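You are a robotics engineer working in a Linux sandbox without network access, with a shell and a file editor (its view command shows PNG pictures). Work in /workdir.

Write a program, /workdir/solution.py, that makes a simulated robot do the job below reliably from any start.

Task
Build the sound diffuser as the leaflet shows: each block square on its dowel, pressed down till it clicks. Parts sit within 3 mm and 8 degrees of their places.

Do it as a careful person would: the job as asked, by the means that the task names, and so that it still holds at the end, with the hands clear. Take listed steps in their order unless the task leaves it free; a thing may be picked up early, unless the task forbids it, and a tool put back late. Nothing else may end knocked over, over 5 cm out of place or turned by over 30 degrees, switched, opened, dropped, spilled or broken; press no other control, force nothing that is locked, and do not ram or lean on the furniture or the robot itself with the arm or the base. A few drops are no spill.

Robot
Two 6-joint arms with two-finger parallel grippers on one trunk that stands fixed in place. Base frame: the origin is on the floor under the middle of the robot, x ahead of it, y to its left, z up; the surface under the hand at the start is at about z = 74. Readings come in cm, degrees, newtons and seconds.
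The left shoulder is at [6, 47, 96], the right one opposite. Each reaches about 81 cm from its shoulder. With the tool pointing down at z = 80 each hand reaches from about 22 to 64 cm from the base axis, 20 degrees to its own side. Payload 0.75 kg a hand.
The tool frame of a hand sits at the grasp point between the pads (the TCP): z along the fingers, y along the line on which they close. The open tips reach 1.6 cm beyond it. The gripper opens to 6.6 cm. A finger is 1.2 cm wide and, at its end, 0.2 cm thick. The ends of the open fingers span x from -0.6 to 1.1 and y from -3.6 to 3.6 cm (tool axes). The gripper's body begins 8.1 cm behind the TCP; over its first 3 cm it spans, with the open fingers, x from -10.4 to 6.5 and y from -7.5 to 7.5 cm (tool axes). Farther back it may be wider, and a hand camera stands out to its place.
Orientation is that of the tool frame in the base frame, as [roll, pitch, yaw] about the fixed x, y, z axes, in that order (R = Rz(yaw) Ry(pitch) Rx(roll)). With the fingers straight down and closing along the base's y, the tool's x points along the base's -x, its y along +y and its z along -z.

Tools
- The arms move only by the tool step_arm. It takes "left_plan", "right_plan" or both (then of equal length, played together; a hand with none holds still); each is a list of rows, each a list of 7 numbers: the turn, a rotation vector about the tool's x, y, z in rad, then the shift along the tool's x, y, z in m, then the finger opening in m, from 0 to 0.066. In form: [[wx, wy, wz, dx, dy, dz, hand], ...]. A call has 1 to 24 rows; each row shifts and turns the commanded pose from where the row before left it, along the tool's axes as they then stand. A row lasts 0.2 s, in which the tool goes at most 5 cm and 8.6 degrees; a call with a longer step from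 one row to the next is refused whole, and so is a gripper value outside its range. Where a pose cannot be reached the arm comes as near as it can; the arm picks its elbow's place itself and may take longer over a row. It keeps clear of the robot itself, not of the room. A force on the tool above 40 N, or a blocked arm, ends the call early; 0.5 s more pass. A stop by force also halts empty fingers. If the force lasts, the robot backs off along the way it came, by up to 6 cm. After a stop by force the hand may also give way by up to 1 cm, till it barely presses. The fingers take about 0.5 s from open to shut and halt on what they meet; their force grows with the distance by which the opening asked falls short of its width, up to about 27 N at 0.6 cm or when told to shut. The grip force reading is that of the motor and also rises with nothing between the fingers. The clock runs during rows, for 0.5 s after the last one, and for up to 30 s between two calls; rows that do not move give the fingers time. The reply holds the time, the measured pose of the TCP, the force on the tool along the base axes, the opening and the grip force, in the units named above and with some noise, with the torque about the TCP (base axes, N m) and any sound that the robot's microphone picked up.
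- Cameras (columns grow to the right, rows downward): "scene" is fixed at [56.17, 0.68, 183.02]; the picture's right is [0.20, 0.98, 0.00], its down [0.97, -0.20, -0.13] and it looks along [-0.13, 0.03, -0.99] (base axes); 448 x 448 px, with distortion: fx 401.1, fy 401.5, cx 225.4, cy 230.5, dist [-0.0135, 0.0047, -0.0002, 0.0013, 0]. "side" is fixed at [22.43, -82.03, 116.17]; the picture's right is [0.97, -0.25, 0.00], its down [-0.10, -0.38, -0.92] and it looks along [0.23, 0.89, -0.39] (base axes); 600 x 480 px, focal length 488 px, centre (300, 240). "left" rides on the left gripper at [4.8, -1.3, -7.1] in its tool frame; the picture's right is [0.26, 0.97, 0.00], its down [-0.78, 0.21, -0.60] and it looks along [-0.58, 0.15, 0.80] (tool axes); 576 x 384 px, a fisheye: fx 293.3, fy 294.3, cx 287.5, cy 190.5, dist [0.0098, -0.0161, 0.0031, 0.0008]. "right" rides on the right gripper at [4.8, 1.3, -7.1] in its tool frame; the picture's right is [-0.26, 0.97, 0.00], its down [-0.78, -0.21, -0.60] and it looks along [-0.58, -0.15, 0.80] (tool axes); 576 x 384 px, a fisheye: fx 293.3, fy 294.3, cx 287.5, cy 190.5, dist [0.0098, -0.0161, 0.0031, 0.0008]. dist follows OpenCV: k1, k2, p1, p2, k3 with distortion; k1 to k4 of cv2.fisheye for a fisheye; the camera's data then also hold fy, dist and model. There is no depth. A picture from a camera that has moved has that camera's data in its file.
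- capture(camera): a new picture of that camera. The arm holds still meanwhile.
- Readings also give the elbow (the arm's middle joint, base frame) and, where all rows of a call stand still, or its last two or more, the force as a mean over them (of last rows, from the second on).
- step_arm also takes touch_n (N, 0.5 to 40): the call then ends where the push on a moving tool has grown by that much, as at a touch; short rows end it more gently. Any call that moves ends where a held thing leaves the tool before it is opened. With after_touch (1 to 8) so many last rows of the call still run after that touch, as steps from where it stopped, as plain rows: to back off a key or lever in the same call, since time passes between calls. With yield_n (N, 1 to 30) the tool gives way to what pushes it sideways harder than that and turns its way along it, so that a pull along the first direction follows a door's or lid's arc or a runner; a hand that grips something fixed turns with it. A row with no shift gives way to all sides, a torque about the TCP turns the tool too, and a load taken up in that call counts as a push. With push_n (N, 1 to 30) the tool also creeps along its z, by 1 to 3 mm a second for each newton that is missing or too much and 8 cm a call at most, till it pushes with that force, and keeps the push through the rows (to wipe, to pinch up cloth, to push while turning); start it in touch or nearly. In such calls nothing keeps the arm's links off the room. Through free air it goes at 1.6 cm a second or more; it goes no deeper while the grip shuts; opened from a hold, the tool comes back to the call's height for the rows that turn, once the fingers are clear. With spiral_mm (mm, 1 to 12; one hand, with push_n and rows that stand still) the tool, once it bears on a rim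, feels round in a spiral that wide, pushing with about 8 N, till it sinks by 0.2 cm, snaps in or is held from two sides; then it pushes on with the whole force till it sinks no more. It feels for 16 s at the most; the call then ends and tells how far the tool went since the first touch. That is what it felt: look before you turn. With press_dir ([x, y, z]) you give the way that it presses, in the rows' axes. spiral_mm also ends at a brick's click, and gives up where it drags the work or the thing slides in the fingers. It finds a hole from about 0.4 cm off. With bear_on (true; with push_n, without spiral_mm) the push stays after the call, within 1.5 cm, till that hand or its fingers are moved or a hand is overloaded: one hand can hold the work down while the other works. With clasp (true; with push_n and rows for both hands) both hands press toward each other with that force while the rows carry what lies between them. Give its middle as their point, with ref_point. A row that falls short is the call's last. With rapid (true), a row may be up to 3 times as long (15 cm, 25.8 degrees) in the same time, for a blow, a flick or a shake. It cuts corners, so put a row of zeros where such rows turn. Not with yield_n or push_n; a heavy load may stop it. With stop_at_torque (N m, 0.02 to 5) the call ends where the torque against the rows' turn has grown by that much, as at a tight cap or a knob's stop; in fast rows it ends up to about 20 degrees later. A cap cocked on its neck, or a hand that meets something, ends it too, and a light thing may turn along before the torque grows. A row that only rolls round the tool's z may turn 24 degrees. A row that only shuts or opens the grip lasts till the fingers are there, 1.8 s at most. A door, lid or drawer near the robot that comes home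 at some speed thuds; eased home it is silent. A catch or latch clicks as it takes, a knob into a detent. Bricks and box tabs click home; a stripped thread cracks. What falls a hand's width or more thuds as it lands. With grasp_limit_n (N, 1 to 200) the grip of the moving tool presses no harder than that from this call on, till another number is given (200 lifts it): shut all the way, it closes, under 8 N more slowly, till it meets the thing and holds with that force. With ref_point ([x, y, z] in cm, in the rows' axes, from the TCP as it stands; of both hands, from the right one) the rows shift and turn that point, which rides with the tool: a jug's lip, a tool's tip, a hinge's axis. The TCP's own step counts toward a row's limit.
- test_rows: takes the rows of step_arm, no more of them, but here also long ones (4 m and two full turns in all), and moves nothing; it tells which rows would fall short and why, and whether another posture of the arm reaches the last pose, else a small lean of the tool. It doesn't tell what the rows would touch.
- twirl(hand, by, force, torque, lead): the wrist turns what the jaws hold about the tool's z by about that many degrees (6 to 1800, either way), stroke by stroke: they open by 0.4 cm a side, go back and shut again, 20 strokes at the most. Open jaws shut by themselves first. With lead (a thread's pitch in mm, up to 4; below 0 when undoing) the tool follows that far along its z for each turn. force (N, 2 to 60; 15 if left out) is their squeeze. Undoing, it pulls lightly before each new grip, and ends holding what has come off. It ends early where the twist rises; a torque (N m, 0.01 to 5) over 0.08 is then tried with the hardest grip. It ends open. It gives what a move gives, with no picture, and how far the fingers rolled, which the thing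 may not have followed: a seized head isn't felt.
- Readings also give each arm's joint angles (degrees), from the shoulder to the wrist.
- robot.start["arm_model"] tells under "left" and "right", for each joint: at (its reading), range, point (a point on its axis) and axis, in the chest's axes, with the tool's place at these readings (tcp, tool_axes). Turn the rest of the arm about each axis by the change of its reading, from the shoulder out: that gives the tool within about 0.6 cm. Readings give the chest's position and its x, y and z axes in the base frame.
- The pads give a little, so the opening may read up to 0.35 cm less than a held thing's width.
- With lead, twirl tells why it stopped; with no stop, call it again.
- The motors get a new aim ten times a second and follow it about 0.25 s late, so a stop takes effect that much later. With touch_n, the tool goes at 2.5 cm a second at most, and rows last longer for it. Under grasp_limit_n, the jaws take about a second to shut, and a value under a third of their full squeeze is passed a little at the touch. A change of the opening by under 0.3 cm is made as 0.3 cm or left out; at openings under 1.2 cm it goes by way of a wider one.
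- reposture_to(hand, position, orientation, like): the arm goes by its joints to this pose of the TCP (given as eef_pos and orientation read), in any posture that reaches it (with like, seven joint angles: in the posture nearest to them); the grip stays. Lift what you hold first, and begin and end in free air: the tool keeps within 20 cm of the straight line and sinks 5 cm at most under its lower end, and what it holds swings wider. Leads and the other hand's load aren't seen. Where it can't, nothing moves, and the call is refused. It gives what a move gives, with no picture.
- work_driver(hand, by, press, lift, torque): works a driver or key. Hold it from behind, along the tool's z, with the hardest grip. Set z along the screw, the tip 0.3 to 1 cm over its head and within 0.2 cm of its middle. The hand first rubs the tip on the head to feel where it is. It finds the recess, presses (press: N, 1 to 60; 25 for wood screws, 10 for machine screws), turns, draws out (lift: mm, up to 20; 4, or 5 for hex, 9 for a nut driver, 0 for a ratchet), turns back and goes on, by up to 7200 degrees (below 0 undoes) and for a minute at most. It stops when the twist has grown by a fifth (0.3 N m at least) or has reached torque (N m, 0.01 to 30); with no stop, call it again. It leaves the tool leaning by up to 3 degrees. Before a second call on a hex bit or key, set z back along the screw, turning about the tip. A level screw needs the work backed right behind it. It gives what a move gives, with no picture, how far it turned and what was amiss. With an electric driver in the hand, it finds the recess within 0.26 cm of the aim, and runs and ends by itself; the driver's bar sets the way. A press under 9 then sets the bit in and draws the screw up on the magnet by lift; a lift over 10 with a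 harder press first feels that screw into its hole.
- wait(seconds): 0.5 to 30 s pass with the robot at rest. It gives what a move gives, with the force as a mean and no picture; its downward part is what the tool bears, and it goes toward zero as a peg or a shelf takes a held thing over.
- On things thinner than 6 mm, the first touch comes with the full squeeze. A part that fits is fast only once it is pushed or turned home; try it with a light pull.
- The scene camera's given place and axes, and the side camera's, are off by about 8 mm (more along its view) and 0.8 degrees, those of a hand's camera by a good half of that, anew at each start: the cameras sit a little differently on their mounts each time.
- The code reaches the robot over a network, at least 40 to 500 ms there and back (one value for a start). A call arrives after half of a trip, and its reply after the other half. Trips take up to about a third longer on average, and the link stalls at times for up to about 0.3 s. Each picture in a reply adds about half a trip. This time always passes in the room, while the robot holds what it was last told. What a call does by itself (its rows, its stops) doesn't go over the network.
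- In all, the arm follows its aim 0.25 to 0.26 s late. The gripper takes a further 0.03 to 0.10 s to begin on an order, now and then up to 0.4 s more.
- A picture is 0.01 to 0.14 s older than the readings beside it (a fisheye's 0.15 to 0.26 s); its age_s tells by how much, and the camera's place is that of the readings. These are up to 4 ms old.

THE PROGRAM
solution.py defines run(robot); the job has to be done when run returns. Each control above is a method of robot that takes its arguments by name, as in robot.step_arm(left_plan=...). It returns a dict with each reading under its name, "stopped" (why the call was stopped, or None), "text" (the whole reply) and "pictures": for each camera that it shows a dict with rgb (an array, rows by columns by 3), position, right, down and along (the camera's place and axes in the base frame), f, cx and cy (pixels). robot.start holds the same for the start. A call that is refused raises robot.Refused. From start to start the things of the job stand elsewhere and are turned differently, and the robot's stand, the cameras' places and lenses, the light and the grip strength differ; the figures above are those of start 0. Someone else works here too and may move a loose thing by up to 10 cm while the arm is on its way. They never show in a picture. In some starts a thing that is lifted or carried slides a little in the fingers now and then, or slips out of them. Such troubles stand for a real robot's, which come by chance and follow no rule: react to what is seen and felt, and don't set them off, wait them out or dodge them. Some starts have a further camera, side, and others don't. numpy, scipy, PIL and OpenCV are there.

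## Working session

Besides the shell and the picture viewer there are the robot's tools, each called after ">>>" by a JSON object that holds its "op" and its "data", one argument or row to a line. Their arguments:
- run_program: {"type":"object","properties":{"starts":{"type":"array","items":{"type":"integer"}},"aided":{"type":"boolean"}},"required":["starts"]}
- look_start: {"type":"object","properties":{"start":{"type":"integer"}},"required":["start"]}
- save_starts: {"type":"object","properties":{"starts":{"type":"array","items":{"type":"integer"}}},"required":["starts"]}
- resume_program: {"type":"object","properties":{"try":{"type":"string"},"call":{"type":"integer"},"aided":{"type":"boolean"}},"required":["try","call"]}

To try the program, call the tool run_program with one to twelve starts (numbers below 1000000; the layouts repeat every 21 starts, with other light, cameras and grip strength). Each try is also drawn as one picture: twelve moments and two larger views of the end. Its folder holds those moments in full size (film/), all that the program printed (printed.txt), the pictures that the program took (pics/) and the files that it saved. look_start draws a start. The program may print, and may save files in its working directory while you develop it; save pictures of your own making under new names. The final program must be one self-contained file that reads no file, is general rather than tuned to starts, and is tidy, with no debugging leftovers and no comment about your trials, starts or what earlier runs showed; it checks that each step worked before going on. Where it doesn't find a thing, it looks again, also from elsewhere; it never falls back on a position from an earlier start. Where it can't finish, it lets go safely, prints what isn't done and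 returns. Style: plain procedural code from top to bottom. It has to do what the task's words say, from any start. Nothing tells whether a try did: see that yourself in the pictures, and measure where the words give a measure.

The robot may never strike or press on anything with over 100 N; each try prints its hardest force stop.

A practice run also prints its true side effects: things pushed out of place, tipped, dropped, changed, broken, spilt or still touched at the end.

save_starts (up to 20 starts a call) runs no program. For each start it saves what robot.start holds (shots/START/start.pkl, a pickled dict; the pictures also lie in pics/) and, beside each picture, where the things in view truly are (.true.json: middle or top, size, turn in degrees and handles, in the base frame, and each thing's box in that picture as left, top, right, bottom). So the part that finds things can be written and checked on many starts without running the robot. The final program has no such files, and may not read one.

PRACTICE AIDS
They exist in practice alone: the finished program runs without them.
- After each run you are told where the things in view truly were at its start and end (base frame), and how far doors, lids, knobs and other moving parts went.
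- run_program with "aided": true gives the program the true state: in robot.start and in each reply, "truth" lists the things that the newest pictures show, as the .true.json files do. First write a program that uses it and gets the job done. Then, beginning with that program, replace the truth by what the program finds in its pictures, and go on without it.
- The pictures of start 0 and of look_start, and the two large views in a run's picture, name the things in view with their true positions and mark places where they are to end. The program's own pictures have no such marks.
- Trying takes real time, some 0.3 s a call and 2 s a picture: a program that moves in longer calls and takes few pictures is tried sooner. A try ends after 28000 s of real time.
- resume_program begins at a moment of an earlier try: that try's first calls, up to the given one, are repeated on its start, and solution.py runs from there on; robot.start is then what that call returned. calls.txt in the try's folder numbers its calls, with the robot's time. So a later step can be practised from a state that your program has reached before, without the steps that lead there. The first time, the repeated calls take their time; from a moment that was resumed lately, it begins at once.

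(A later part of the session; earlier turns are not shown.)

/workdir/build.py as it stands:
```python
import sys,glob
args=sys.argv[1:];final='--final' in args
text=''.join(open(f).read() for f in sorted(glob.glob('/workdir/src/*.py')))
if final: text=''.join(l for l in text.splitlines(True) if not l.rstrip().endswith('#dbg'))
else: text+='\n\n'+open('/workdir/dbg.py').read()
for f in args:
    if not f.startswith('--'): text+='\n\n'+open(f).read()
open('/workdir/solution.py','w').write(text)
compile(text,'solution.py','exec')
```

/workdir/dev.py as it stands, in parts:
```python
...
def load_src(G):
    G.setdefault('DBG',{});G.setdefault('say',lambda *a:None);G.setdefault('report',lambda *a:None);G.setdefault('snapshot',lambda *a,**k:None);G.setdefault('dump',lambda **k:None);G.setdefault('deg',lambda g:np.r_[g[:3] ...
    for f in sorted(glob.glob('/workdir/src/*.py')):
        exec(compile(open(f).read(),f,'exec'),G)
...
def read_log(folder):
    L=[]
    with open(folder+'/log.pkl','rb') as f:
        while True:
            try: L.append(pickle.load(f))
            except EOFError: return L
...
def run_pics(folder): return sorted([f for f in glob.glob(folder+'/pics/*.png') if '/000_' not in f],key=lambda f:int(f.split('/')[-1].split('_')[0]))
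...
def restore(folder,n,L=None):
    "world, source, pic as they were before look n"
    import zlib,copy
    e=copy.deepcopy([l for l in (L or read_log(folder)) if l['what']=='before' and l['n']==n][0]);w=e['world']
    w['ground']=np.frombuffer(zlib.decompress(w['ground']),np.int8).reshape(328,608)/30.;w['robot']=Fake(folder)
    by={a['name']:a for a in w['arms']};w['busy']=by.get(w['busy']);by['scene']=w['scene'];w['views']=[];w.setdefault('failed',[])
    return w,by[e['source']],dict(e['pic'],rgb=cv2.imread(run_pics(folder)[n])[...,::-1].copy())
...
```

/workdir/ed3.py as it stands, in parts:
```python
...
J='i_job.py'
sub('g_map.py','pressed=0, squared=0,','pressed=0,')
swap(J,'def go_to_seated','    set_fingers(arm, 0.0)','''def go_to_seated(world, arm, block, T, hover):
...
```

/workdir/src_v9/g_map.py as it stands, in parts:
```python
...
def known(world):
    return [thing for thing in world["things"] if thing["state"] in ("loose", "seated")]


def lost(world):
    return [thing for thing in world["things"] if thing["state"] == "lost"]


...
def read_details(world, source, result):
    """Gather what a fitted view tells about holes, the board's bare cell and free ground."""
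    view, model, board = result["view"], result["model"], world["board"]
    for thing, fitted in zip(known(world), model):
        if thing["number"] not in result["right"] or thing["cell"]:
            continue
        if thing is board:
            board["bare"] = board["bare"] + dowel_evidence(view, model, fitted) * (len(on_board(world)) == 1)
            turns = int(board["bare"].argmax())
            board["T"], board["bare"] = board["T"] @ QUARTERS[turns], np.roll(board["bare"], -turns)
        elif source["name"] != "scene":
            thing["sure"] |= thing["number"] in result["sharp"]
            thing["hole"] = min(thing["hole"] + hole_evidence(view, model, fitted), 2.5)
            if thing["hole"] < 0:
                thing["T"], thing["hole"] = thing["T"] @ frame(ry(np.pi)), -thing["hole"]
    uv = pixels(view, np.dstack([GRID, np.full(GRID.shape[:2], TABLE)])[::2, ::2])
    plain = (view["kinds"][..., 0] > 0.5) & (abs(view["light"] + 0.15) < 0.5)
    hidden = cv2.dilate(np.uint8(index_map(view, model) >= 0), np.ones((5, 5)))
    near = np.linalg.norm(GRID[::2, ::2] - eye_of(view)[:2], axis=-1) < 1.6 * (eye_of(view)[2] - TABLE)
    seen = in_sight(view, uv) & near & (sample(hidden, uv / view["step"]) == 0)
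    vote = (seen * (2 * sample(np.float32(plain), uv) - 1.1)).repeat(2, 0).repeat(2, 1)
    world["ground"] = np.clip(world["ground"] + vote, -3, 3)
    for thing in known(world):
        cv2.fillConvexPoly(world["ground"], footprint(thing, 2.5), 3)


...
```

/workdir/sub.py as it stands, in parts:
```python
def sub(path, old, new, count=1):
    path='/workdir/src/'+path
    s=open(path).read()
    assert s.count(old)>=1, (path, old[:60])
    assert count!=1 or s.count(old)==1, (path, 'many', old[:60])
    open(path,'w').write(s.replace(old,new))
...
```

```bash
cd /workdir; cat src/f_find.py | sed -n 1,175p
```

```text
# ---------------------------------------------------------------- pictures: finding things

def coarse(view, image):
    return image[::view["step"], ::view["step"]]


def index_map(view, bodies):
    """Which body the model shows at each point of the view's grid (-1: none)."""
    return trace(view, view["grid"].reshape(-1, 2), bodies)[1].reshape(view["grid"].shape[:2])


def row_sums(view, gain):
    return np.pad(np.cumsum(gain * (coarse(view, view["mask"]) == 0), 1), ((1, 1), (1, 0))).astype(np.float32)


def covered(view, sums, T, half):
    """The sum of a gain (given by its row sums) inside a box's outline, for many poses T of the box."""
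    P = (CORNERS * half) @ T[:, :3, :3].transpose(0, 2, 1) + T[:, None, :3, 3]
    uv = (pixels(view, P) / view["step"] + [0.5, 1]).astype(np.float32)
    top, bottom = uv[..., 1].min(1), uv[..., 1].max(1)
    v = top[:, None] + (bottom - top)[:, None] * np.linspace(1 / 24, 23 / 24, 12, dtype=np.float32)
    first, way = uv[:, None, RIDGES[:, 0]], uv[:, None, RIDGES[:, 1]] - uv[:, None, RIDGES[:, 0]]
    share = (v[..., None] - first[..., 1]) / (way[..., 1] + 1e-6)
    u, on = first[..., 0] + share * way[..., 0], abs(share - 0.5) <= 0.5
    left, right = np.where(on, u, 1e4).min(-1), np.where(on, u, -1e4).max(-1)
    inside = sample(sums, np.stack([right, v], -1)) - sample(sums, np.stack([left, v], -1))
    return inside.mean(1) * (bottom - top)


def on_table(tries):
    return frames(rz(tries[..., 2]), tries * [1, 1, 0])


def best_cover(parts, tries, size, poses=on_table):
    """The pose at which boxes (view, row sums, offset, half size) cover most gain, by a shrinking search."""
    rng = np.random.default_rng(0)
    for k in range(7):
        T = poses(tries)
        value = sum(covered(view, sums, T @ offset, half) for view, sums, offset, half in parts)
        elite = tries[np.argsort(-value)[:14 - 2 * k]]
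        tries = np.r_[elite, (elite + rng.normal(size=(24,) + elite.shape) * size * 0.62 ** k).reshape(-1, len(size))]
    return T[value.argmax()], value.max()


def find_leaflet(views):
    """The leaflet, by the pattern of its coloured figures on white paper."""
    parts = []
    for view in views:
        coloured = (1 - coarse(view, view["kinds"])[..., 0]) * (coarse(view, view["light"]) < 0.27)
        paper = np.clip(coarse(view, view["light"]) / 0.2, -1, 1) * (1 - coloured)
        figures, sheet = row_sums(view, 2 * coloured - 0.4 - 0.5 * paper), row_sums(view, 0.3 * paper - coloured)
        parts += [(view, figures, on_leaflet(u, v), np.array([0, w, h])) for u, v, w, h in FIGURES]
        parts.append((view, sheet, on_leaflet(0, LEAFLET_HALF[2]), LEAFLET_HALF))
    tries = np.stack(np.meshgrid(np.arange(52, 75, 2.5), np.arange(-20, 31, 2.5), [-0.15, 0, 0.15]), -1).reshape(-1, 3)
    foot = best_cover(parts, tries, np.array([1.3, 1.3, 0.07]))[0]
    return {"kind": "leaflet", "foot": foot, "T": foot @ on_leaflet(0, LEAFLET_HALF[2]), "half": LEAFLET_HALF}


def own_colour(view, kind):
    kinds = coarse(view, view["kinds"])
    return kinds[..., KINDS.index(kind)] + (0.8 * kinds[..., 2] if kind == "board" else 0)


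def colour_tally(view, bodies, shown):
    """For each body, how many grid points where it should show have its colour, and how many the background's."""
    tally, kinds = np.zeros((len(bodies), 2)), coarse(view, view["kinds"])
    inner = (cv2.erode(shown.astype(np.int16), np.ones((2, 2))) == shown) & (coarse(view, view["mask"]) == 0)
    for i, body in enumerate(bodies):
        if body["kind"] in KINDS:
            here = inner & (shown == i)
            own = own_colour(view, "board" if body["kind"] == "cream" else body["kind"])[here] > 0.25
            other = kinds[here][:, 0] + kinds[here][:, 1] * (body["kind"] != "orange") > 0.5
            tally[i] = own.sum(), (~own & other).sum()
    return tally


def polish(view, bodies, group, cov):
    """Fit new bodies, as one rigid group, to the picture's edges; how well they then agree with it (0 to 1)."""
    model, mine = bodies + group, list(range(len(bodies), len(bodies) + len(group)))
    lever = np.concatenate([np.zeros((6, 6))] + [carried(group[0], body) for body in group])
    edges = fit(dict(view), model, mine, lever @ cov @ lever.T, (5, 3, 2, 2))[2][mine].sum(0)
    own, wrong = colour_tally(view, model, index_map(view, model))[mine].sum(0)
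    whole = cv2.contourArea(cv2.convexHull(np.float32(pixels(view, corners(group[0])) / view["step"])))
    if own < 0.35 * whole or wrong > 0.12 * own or edges[0] < 6:
        return 0.0
    return edges[1] / edges[0]


def carried(leader, body):
    """How a nudge of the leader nudges a body that is fast on it."""
    M = np.eye(6)
    M[:3, 3:] = np.cross(np.eye(3), body["T"][:3, 3] - leader["T"][:3, 3]).T
    return M


def on_level(shift, turn):
    return spread([shift, shift, 0], [0, 0, turn])


def stray_patches(view, bodies, kind, anywhere=False):
    """Patches of this kind's colour that no body explains (as rays), and the gain for new bodies.

    Glare makes the board look like a cream block, so there one is sought only on request."""
    shown = index_map(view, bodies)
    names = np.array([body["kind"] for body in bodies] + [""])[shown]
    alike = (kind, "leaflet", "board") if kind == "cream" and not anywhere else (kind, "leaflet")
    taken = cv2.dilate(np.uint8(np.isin(names, alike)), np.ones((3, 3))) > 0
    kinds = coarse(view, view["kinds"])
    white = kinds[..., 0] * (kind == "cream") * (names == "board") * (coarse(view, view["light"]) > 0.3)
    own = own_colour(view, kind) + white
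    against = kinds[..., 0] - white + kinds[..., 1] * {"board": 0, "cream": 0.45}.get(kind, 1)
    gain = np.where(taken, -0.1 - against * (shown < 0), own - against - 0.1 * (1 - own))
    eye, d = eye_of(view), rays(view["pic"], view["grid"]) @ (view["rig"] @ view["mount"])[:3, :3].T
    far = (TABLE + 2 - eye[2]) / np.minimum(d[..., 2], -1e-3)
    P = eye + d * far[..., None]
    stray = (own > 0.35) & (gain > 0) & (coarse(view, view["mask"]) == 0) & within(P, SEARCHED)
    count, label = cv2.connectedComponents(cv2.morphologyEx(np.uint8(stray), cv2.MORPH_OPEN, np.ones((2, 2))))
    area = np.bincount(label.ravel(), ((far * view["step"] / view["pic"]["f"]) ** 2).ravel(), count)
    least = 90 if kind == "board" else 6
    return [d[label == k] for k in np.argsort(-area) if k and area[k] > least and (label == k).sum() > 12], gain


def seeds(view, patch, height, count=500):
    """Random places (x, y, yaw) at this height along a patch's rays."""
    rng, eye = np.random.default_rng(0), eye_of(view)
    d = patch[rng.integers(len(patch), size=count)]
    return np.c_[(eye + d * (height - eye[2]) / d[:, 2:])[:, :2], rng.uniform(-np.pi, np.pi, count)]


def tilted_block(views, bodies, kind, patch):
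    """The block, leaning or on top of something, that best explains a patch of the last view, and its support."""
    block, rng = make_block(kind, None), np.random.default_rng(0)
    sums = [row_sums(view, stray_patches(view, bodies, kind, True)[1]) for view in views]
    eye, ray = eye_of(views[-1]), unit(patch.mean(0))
    turns = Rotation.random(3000, rng).as_matrix()
    on_ray = eye + np.outer(rng.uniform(TABLE + 1, TABLE + 13, 3000) - eye[2], ray / ray[2])
    T = frames(turns, on_ray + rng.normal(size=(3000, 3)))
    value = sum(covered(view, s, T, block["half"]) for view, s in zip(views, sums))
    T = T[np.argsort(-value)[:30]]
    for k in range(10):
        d = rng.normal(size=(30, len(T), 7)) * 0.75 ** k * (np.arange(30) > 0)[:, None, None]
        turns = Rotation.from_rotvec(0.25 * d[..., :3].reshape(-1, 3)).as_matrix().reshape(30, -1, 3, 3)
        U = frames(turns @ T[:, :3, :3], T[:, :3, 3] + 0.4 * d[..., 3:6] + d[..., 6:] * ray)
        value = sum(covered(view, s, U.reshape(-1, 4, 4), block["half"]) for view, s in zip(views, sums))
        value = value.reshape(30, -1)
        T, value = U[value.argmax(0), np.arange(len(T))], value.max(0)
    tried, best = [], (0.0, 0.0, None)
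    for k in np.argsort(-value):
        if len(tried) < 8 and all(np.linalg.norm(gap(U, named_like(T[k], U))[3:]) > 0.2 for U in tried):
            tried.append(T[k])
            rival = dict(block, T=T[k], level=False)
            support = polish(views[-1], bodies, [rival], spread(0.4, 5)) * (not collides(rival, bodies))
            say('          rival', round(support, 2), round(value[k]), rival['T'][:3, 3], rival['T'][:3, 2])  #dbg
            best = max(best, (support + value[k] / abs(value.max()), support, rival), key=lambda entry: entry[0])
    return best[1:]


def find_block(views, bodies, kind, may_lean):
    """A block of this kind in the last view that the bodies don't explain yet, or None."""
    view = views[-1]
    patches, gain = stray_patches(view, bodies, kind, may_lean)
    sums = row_sums(view, gain)
    for patch in patches[:5]:
        found = []
        for posture in ("stands", "lies"):
            block = make_block(kind, resting(kind, posture))
            T, value = best_cover([(view, sums, block["T"], block["half"])], seeds(view, patch, block["T"][2, 3]),
                                  np.array([0.6, 0.6, 0.2]))
            block["T"] = T @ block["T"]
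            found.append((max(value, 0) * (1.2 if (kind, posture) == ("cream", "stands") else 1), block))
        rated = [(polish(view, bodies, [block], on_level(0.5, 6)), value, block) for value, block in found
                 if value > 0.8 * max(found[0][0], found[1][0])]
        say('        try', kind, [(round(a, 2), round(b), c['T'][:3, 3], collides(c, bodies)) for a, b, c in rated])  #dbg
```

```bash
cd /workdir; sed -n 175,250p src/f_find.py; grep -n -E "SEEK|WRONG|FETCH" runs/027_start257/out.txt | cut -c1-130; python3 - <<'E'
import cv2,numpy as np
ims=[cv2.resize(cv2.imread('/workdir/runs/027_start257/k%03d.jpg'%n),(720,480)) for n in (7,12)]
s=cv2.imread('/workdir/runs/027_start257/k010.jpg')
s=cv2.resize(s[170:400,200:545],(720,480),interpolation=cv2.INTER_CUBIC)
ims+=[s,cv2.resize(cv2.imread('/workdir/runs/027_start257/k008.jpg'),(720,480))]
cv2.imwrite('/workdir/v/a.png',np.vstack([np.hstack(ims[:2]),np.hstack(ims[2:])]))
E
```

```text
        say('        try', kind, [(round(a, 2), round(b), c['T'][:3, 3], collides(c, bodies)) for a, b, c in rated])  #dbg
        rated = [entry for entry in rated if entry[0] > 0.5 and not collides(entry[2], bodies)]
        support, _, block = max(rated, key=lambda entry: (entry[0] + 0.5) * entry[1], default=(0.5, 0, None))
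        if may_lean and support < 0.85 and len(patch) > 60:
            rival, tilted = tilted_block(views, bodies, kind, patch)
            say('        tilted', kind, round(rival, 2), len(views))  #dbg
            block = tilted if rival > support + 0.1 else block
        if block:
            return block
    return None


def find_board(view, bodies, group):
    """The board's pose, or None; the group is the board and the blocks on it, as they stood last."""
    offsets = [frame(None, EZ * (TABLE + BOARD_THICK / 2))]
    offsets += [offsets[0] @ inv(group[0]["T"]) @ body["T"] for body in group[1:]]
    strays = {body["kind"]: stray_patches(view, bodies, body["kind"]) for body in group}
    patches = [patch for kind in strays for patch in strays[kind][0]]
    if not patches:
        return None
    parts = [(view, row_sums(view, strays[body["kind"]][1]), offset, body["half"])
             for body, offset in zip(group, offsets)]
    T = best_cover(parts, seeds(view, np.concatenate(patches), TABLE + 2, 1500), np.array([1.5, 1.5, 0.15]))[0]
    rated = []
    for U in T @ QUARTERS[:4 if len(group) > 1 else 1]:
        moved = [dict(body, T=U @ offset) for body, offset in zip(group, offsets)]
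        support = polish(view, bodies, moved, on_level(0.5, 6))
        as_before = len(group) > 1 and U[:3, 0] @ group[0]["T"][:3, 0] > 0.7
        if support > 0.55:
            rated.append((support + 0.12 * as_before, moved[0]["T"]))
    return max(rated, key=lambda entry: entry[0], default=(0, None))[1]


def patch_cells(view, bodies, T, half, n):
    """The brightness in n by n cells of a square patch (None if it is hidden), and how many pixels deep it shows."""
    g = np.linspace(-half, half, 3 * n)
    P = apply(T, np.stack(np.meshgrid(g, g, [0]), -1).reshape(-1, 3))
    uv, eye = pixels(view, P), eye_of(view)
    way = eye - T[:3, 3]
    depth = 2 * half * view["pic"]["f"] * (way @ T[:3, 2]) / (way @ way)
    if depth < 3 or not in_sight(view, uv).all():
        return None, depth
    if (cast(eye, unit(P[::7] - eye), bodies)[0] < np.linalg.norm(P[::7] - eye, axis=1) - 0.3).any():
        return None, depth
    return np.log(sample(view["soft"] ** 2, uv).sum(-1)).reshape(n, 3, n, 3).mean((1, 3)), depth


def end_face(block, end):
    return block["T"] @ frame(ry((1 - end) * np.pi / 2), EZ * end * block["half"][2])


def hole_evidence(view, bodies, block):
    """Above zero if the ends look as the block's frame says: the top plain, the other end drilled.

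    Round a hole the brightness changes every way; along the edge of a shadow it changes one way only."""
    evidence = 0.0
    for end in (-1, 1):
        cells, depth = patch_cells(view, bodies, end_face(block, end), 0.96, 8)
        if cells is not None:
            slopes = [(cells[1:, 1:] - cells[:-1, :-1]).ravel(), (cells[1:, :-1] - cells[:-1, 1:]).ravel()]
            least = np.sqrt(np.linalg.eigvalsh(np.cov(slopes))[0] / 2 + 1e-9) / np.clip(0.0034 * depth, 0.02, 0.044)
            evidence -= end * np.clip(np.log(least) / 0.35, -1, 1) * np.clip((depth - 4.6) / 6, 0, 1)
    return evidence


def dowel_evidence(view, bodies, board):
    """For each quarter turn of the board's frame, above zero if the plan's bare cell then looks bare."""
    bare = next(cell for cell in product(range(4), repeat=2) if cell not in CELLS)
    evidence, plane = np.zeros(4), np.c_[np.ones(36), np.indices((6, 6)).reshape(2, -1).T]
    for k, T in enumerate(board["T"] @ QUARTERS @ frame(None, dowel_foot(bare) + 0.5 * EZ)):
        cells, depth = patch_cells(view, bodies, T, 0.9, 6)
        if cells is not None:
            uneven = (cells.ravel() - plane @ np.linalg.lstsq(plane, cells.ravel(), rcond=None)[0]).std()
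            evidence[k] = np.clip(np.log(0.028 / (uneven + 1e-6)) / 0.5, -1, 1) * np.clip((depth - 3) / 8, 0, 1)
    return evidence
31:      WRONG [('brown', None, ([37.44, -8.36, 76.  ]), ([56., 14.]), 297.0, 389.0)]
70:  SEEK ['brown']
86:  FETCH (0, 1) cream [ 31.43 -29.68  75.25] [-0.  0.  1.] cost 8.4 right grip [ 0.32 -0.    1.01] [-0.71  0.   -0.71] [ 0.71 -0
88:      WRONG [('brown', None, ([21.21,  1.98, 76.  ]), ([32.,  1.]), 124.0, 15.0)]
195:  SEEK ['brown']
199:  FETCH (3, 0) cream [52.18 11.6  75.25] [-0. -0.  1.] cost 3.0 left grip [-0.18  0.    0.86] [-0.21  0.   -0.98] [ 0.98 -0.  
243:      WRONG [('brown', None, ([ 37.02, -10.57,  76.93]), ([22.,  2.]), 62.0, 81.0)]
247:  SEEK ['brown']
375:  FETCH (3, 2) cream [ 36.8  -20.22  75.25] [-0.  0.  1.] cost 3.0 right grip [0.35 0.   0.8 ] [ 0.  0. -1.] [-1.  0. -0.] onw
398:      WRONG [('brown', None, ([31.55, -7.89, 76.  ]), ([50.,  7.]), 600.0, 0.0)]
463:      WRONG [('brown', None, ([ 21.47, -17.91,  74.98]), ([30.,  1.]), 16.0, 165.0)]
466:  FETCH (2, 3) cream [59.58 12.29 75.25] [-0. -0.  1.] cost 10.0 left grip [-0.01  0.    0.87] [ 0.41  0.   -0.91] [-0.91  0. 
489:  FETCH (2, 3) cream [32.01  6.78 75.25] [-0. -0.  1.] cost 4.5 right grip [0.18 0.   0.86] [ 0.21  0.   -0.98] [-0.98  0.   -
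492:      WRONG [('orange', None, ([34.98, 13.36, 76.  ]), ([73.,  1.]), 266.0, 714.0)]
539:  FETCH (0, 3) orange [ 43.77 -28.44  76.  ] [ 0.43 -0.9   0.  ] cost 6.6 right grip [-0.8   0.    0.35] [1. 0. 0.] [ 0.  0. -
556:  FETCH (0, 3) orange [ 49.05 -29.9   76.  ] [-1.   -0.04  0.  ] cost 1.8 right grip [-0.32  0.    0.81] [ 0.71  0.   -0.71] [
581:  FETCH (2, 1) orange [46.02 33.39 76.  ] [-0.99  0.16 -0.  ] cost 1.8 left grip [ 0.32 -0.    0.81] [-0.71  0.   -0.71] [ 0.7
612:  FETCH (1, 0) orange [37.65 19.09 76.  ] [-0.8   0.61 -0.  ] cost 2.8 left grip [ 0.32 -0.    0.81] [-0.71  0.   -0.71] [ 0.7
646:  FETCH (3, 3) orange [43.56 12.59 76.  ] [0.93 0.37 0.  ] cost 7.4 left grip [ 0.58 -0.    2.11] [-0.91  0.   -0.42] [ 0.42 -
662:  FETCH (3, 3) orange [37.07 14.87 76.  ] [-0.79 -0.61 -0.  ] cost 2.0 right grip [ 0.32 -0.    2.26] [-0.71  0.   -0.71] [ 0.
698:  FETCH (0, 0) teal [57.   24.96 76.  ] [-0.05 -1.    0.  ] cost 6.1 left grip [0.8 0.  1.2] [-1.  0. -0.] [-0.  0.  1.] onwar
717:  FETCH (0, 0) teal [52.02 37.94 76.  ] [ 0.41  0.91 -0.  ] cost 1.9 left grip [ 0.32 -0.    2.36] [-0.71  0.   -0.71] [ 0.71 
763:  FETCH (3, 1) teal [ 56.76 -22.98  76.  ] [-1. -0. -0.] cost 3.4 right grip [ 0.32 -0.    2.36] [-0.71  0.   -0.71] [ 0.71 -0
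805:  FETCH (1, 3) teal [ 58.46 -16.56  76.  ] [ 0.99 -0.13  0.  ] cost 8.0 right grip [-0.58  0.   -3.11] [ 0.91 -0.    0.42] [-0
821:  FETCH (1, 3) teal [ 45.04 -29.    76.  ] [-0.98  0.18  0.  ] cost 2.0 right grip [-0.32  0.    3.51] [ 0.71  0.   -0.71] [-0
866:  FETCH (2, 2) teal [66.71 31.21 76.  ] [0.33 0.94 0.  ] cost inf left grip [0.35 0.   0.8 ] [ 0.  0. -1.] [-1.  0. -0.] onwar
867:  FETCH (2, 2) teal [66.71 31.21 76.  ] [0.33 0.94 0.  ] cost inf left grip [0.35 0.   0.8 ] [ 0.  0. -1.] [-1.  0. -0.] onwar
885:  FETCH (2, 2) teal [37.08 15.15 76.  ] [-0.29 -0.96  0.  ] cost 5.9 right grip [0.81 0.   0.32] [-0.71  0.   -0.71] [-0.71  0
903:  FETCH (2, 2) teal [ 47.98 -26.92  77.75] [-0.  0.  1.] cost 0.3 right grip [0.18 0.   3.56] [ 0.21  0.   -0.98] [-0.98  0.  
949:  FETCH (0, 2) brown [32.73 -3.33 76.  ] [-0.05  1.    0.  ] cost 6.1 right grip [ 0.8  -0.    0.35] [-1.  0.  0.] [-0.  0. -1
965:  FETCH (0, 2) brown [ 51.99 -23.88  76.  ] [-1.   -0.09  0.  ] cost 2.1 right grip [ 0.32 -0.    3.61] [-0.71  0.   -0.71] [ 
1012:  FETCH (1, 1) brown [47.28 23.89 76.  ] [0.81 0.58 0.  ] cost 2.8 left grip [-0.45  0.    3.55] [ 0.82  0.   -0.57] [-0.57  
1064:  FETCH (2, 0) brown [ 34.13 -11.07  76.  ] [-0.99  0.1   0.  ] cost 6.2 right grip [-0.8   0.    0.35] [1. 0. 0.] [ 0.  0. -
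1096:  FETCH (2, 0) brown [ 49.99 -23.88  76.  ] [-0.93  0.37  0.  ] cost 2.2 right grip [-0.32  0.    3.61] [ 0.71  0.   -0.71] [
```

View /workdir/v/a.png

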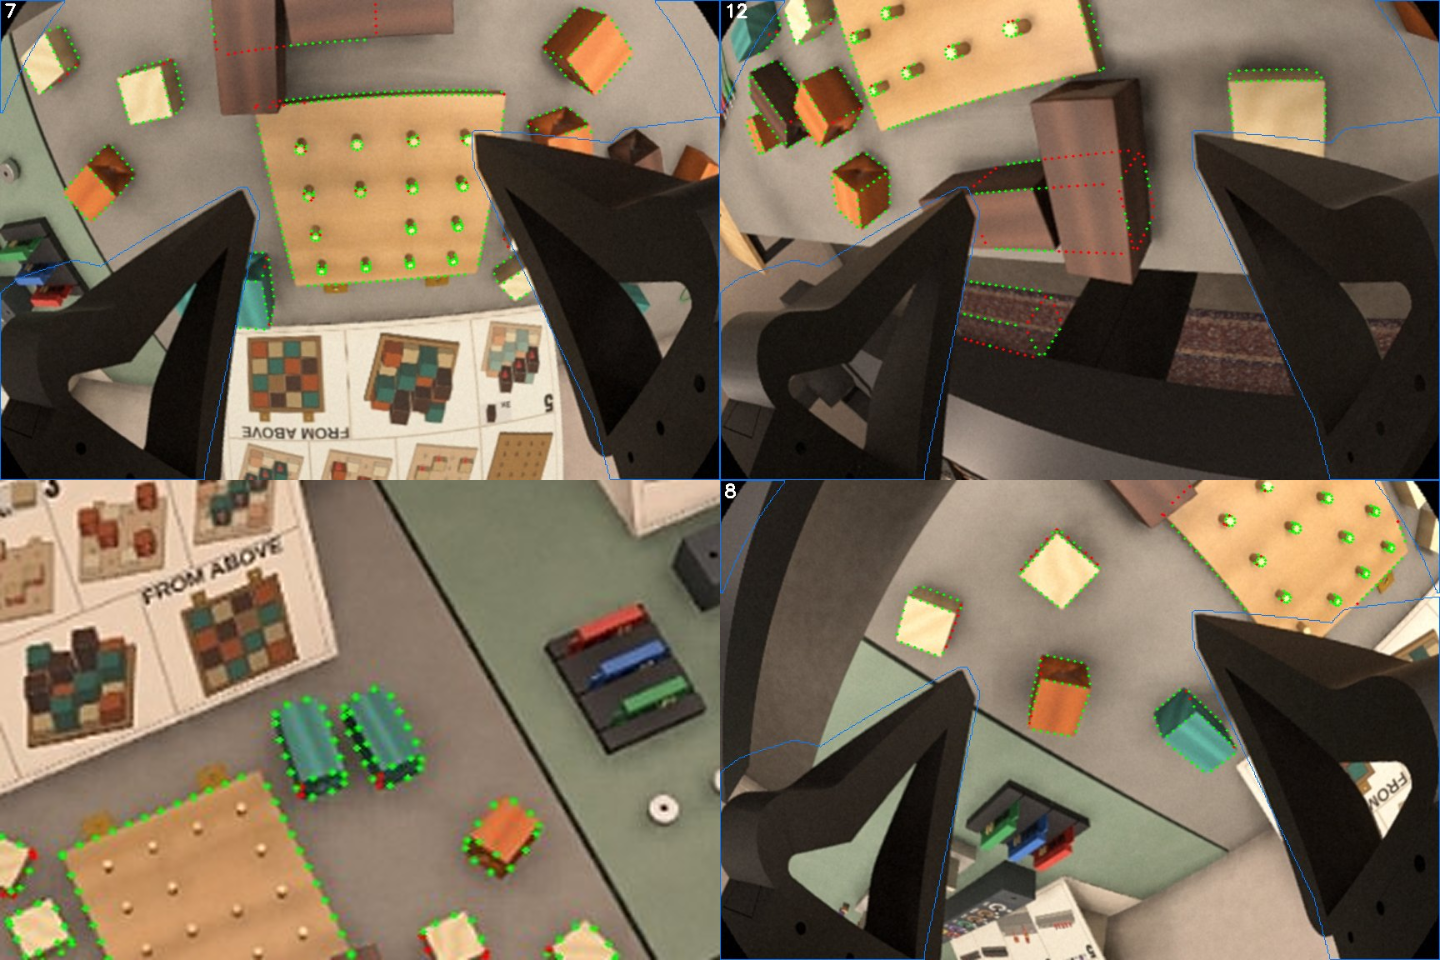

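```bash
cd /workdir; cat rp.py; python3 - <<'E'
from sub import *
sub('g_map.py','''    if source["name"] != "scene":
        gone |= {number for number in vague if not world["things"][number]["sure"]}
''','''    if source["name"] != "scene":
        missing = [thing["kind"] for thing in lost(world)]
        gone |= {t["number"] for t in known(world) if t["number"] in vague and (not t["sure"] or t["kind"] in missing)}
''')
E
cat > t67.py <<'E'
# replay the first survey with the current and the v9 digest; compare the maps with where the blocks were first gripped or last known
from dev import *
import sys,copy
load_src(globals())
new=digest
exec(open('/workdir/src_v9/g_map.py').read());old=digest
for F in sys.argv[1:]:
    L=read_log(F);B={l['n']:l for l in L if l['what']=='before'};pics=run_pics(F);out=[]
    for dig in (old,new):
        w,src,pic=restore(F,0,L);by={a['name']:a for a in w['arms']};by['scene']=w['scene'];vague=[]
        for n in range(11):
            e=B[n];src=by[e['source']]
            for a,b in zip(w['arms'],e['world']['arms']):
                for k in('q','sense','way','mount','width'): a[k]=copy.deepcopy(b[k])
            if n==10: w['leaflet']=e['world']['leaflet']
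            r=dig(w,src,dict(e['pic'],rgb=cv2.imread(pics[n])[...,::-1].copy()));vague.append(len(r['vague']))
        out.append((w,vague))
    P=[[t['T'][:3,3] for t in known(w)] for w,_ in out]
    d=max(min(np.linalg.norm(p-q) for q in P[0]) for p in P[1])
    print(F[5:],'known',len(P[0]),len(P[1]),'vague',sum(out[0][1]),sum(out[1][1]),'differ %.2f'%d,'holes',[sum(t['hole']>.9 for t in known(w)) for w,_ in out],flush=True)
    if d>1: print([(t['kind'],t['T'][:3,3]) for t in known(out[1][0]) if min(np.linalg.norm(t['T'][:3,3]-q) for q in P[0])>.5])
E
python3 t67.py runs/027_* > /tmp/a1 2>&1 & python3 t67.py runs/025_* > /tmp/a2 2>&1; wait; cat /tmp/a1 /tmp/a2
```

```text
# replay looks a..b of a run with the current src on one persistent world: folder a b
from dev import *
import sys,time
say=print
load_src(globals())
F,a,b=sys.argv[1],int(sys.argv[2]),int(sys.argv[3]);L=read_log(F);W=None;ims=[]
for n in range(a,b+1):
    w,src,pic=restore(F,n,L)
    if W is None: W=w
    else:
        for A,B in zip(W['arms'],w['arms']):
            for k in('q','sense','way','width','opening'): A[k]=B[k]
    src=W['scene'] if src['name']=='scene' else W['arms'][HANDS.index(src['name'])]
    t0=time.time();before={t['number']:t['state'] for t in W['things']};r=digest(W,src,pic)
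    tr=[l for l in L if l['what']=='look' and l['n']==n][0]['truth'] or []
    print('[%d]'%n,src['name'],'%.1fs'%(time.time()-t0),'lost',[t['kind'] for t in lost(W)],'wrong',r['wrong'],'vague',r['vague'])
    for t in W['things']:
        if t['state']=='loose' and t['kind']!='board' and(before[t['number']]=='lost' or not t['sure'] or not t['level']):
            c=[x for x in tr if x['name'].startswith(t['kind'])]
            x=min(c,key=lambda x:np.linalg.norm(np.array(x['centre'])-t['T'][:3,3])) if c else {}
            print('    #%d'%t['number'],t['kind'],t['T'][:3,3],t['T'][:3,2],'level',t['level'],'sure',t['sure'],'hole %.1f'%t['hole'],'| truth',x.get('centre'),x.get('tilt'),x.get('yaw'))
    ims.append(cv2.resize(draw(r['view'],1),(576,384)) if src['name']!='scene' else cv2.copyMakeBorder(draw(r['view'],1)[64:],0,0,0,128,0))
mont(ims[-9:],3,1.0,'v/a.png')
027_start248 known 16 16 vague 0 0 differ 0.00 holes [np.int64(9), np.int64(9)]
027_start249 known 16 16 vague 0 0 differ 0.00 holes [np.int64(5), np.int64(5)]
027_start250 known 16 16 vague 0 0 differ 0.00 holes [np.int64(9), np.int64(9)]
027_start251 known 16 16 vague 0 0 differ 0.00 holes [np.int64(12), np.int64(12)]
027_start252 known 16 16 vague 1 1 differ 0.00 holes [np.int64(11), np.int64(11)]
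027_start253 known 16 16 vague 1 1 differ 0.00 holes [np.int64(10), np.int64(10)]
027_start254 known 16 16 vague 0 0 differ 0.00 holes [np.int64(9), np.int64(9)]
027_start255 known 16 16 vague 0 0 differ 0.00 holes [np.int64(8), np.int64(8)]
027_start256 known 16 16 vague 1 1 differ 0.00 holes [np.int64(7), np.int64(7)]
027_start257 known 15 16 vague 7 2 differ 4.84 holes [np.int64(10), np.int64(10)]
[('brown', array([ 34.19, -11.06,  76.  ])), ('brown', array([32.78, -3.21, 76.  ]))]
027_start258 known 16 16 vague 0 0 differ 0.00 holes [np.int64(11), np.int64(11)]
027_start259 known 16 16 vague 1 1 differ 0.00 holes [np.int64(8), np.int64(8)]
025_start224 known 16 16 vague 3 3 differ 0.00 holes [np.int64(10), np.int64(10)]
025_start225 known 16 16 vague 0 0 differ 0.00 holes [np.int64(12), np.int64(12)]
025_start226 known 16 16 vague 0 0 differ 0.00 holes [np.int64(12), np.int64(12)]
025_start227 known 16 16 vague 0 0 differ 0.00 holes [np.int64(8), np.int64(8)]
025_start228 known 16 16 vague 0 0 differ 0.00 holes [np.int64(6), np.int64(6)]
025_start229 known 16 16 vague 0 0 differ 0.00 holes [np.int64(8), np.int64(8)]
025_start230 known 16 16 vague 0 0 differ 0.00 holes [np.int64(10), np.int64(10)]
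025_start231 known 16 16 vague 3 3 differ 0.00 holes [np.int64(12), np.int64(12)]
025_start232 known 16 16 vague 0 0 differ 0.00 holes [np.int64(10), np.int64(10)]
025_start233 known 16 16 vague 0 0 differ 0.00 holes [np.int64(9), np.int64(9)]
025_start234 known 16 16 vague 0 0 differ 0.00 holes [np.int64(8), np.int64(8)]
025_start235 known 16 16 vague 0 0 differ 0.00 holes [np.int64(8), np.int64(8)]
```

```bash
cd /workdir; rm -rf src_v10; cp -r src src_v10
python3 build.py --final; cat lint.py; python3 lint.py; grep -n -E "dbg|DBG|say\(|open\(|truth" solution.py | head; python3 -c "import solution"; md5sum solution.py
```

```text
import ast,sys,builtins,re
src=open('solution.py').read();t=ast.parse(src)
loads=[n.id for n in ast.walk(t) if isinstance(n,ast.Name) and isinstance(n.ctx,ast.Load)]
top=set()
for n in t.body:
    names=[n.name] if isinstance(n,(ast.FunctionDef,ast.ClassDef)) else [a.asname or a.name for a in n.names] if isinstance(n,(ast.Import,ast.ImportFrom)) else [x.id for tt in getattr(n,'targets',[]) for x in ast.walk(tt) if isinstance(x,ast.Name)]
    for k in names:
        if k in top: print('dup',k)
        top.add(k)
        if k not in loads and k!='run': print('unused top',k)
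for f in t.body:
    if isinstance(f,ast.FunctionDef):
        st={n.id for n in ast.walk(f) if isinstance(n,ast.Name) and isinstance(n.ctx,ast.Store)}|{a.arg for a in ast.walk(f) if isinstance(a,ast.arg)}|{x.name for x in ast.walk(f) if isinstance(x,(ast.FunctionDef,ast.ExceptHandler)) and x is not f and x.name}
        ld={n.id for n in ast.walk(f) if isinstance(n,ast.Name) and isinstance(n.ctx,ast.Load)}
        for k in st-ld-{'_'}: print('unused local',f.name,k)
        for k in ld-st-top-set(dir(builtins)): print('UNDEFINED',f.name,k)
        for k in st&top: print('shadows',f.name,k)
keys=re.findall(r'"(\w+)"\s*:|(\w+)=',src)
for i,l in enumerate(src.split('\n')):
    if len(l)>120: print('long',i+1)
    if re.search(r'DBG|say\(|dump\(|open\(|truth',l): print('debug?',i+1,l.strip()[:80])
print(len(src.split('\n')),'lines')
2303 lines
945f1901626ed746444948be2f6d1295  solution.py
```

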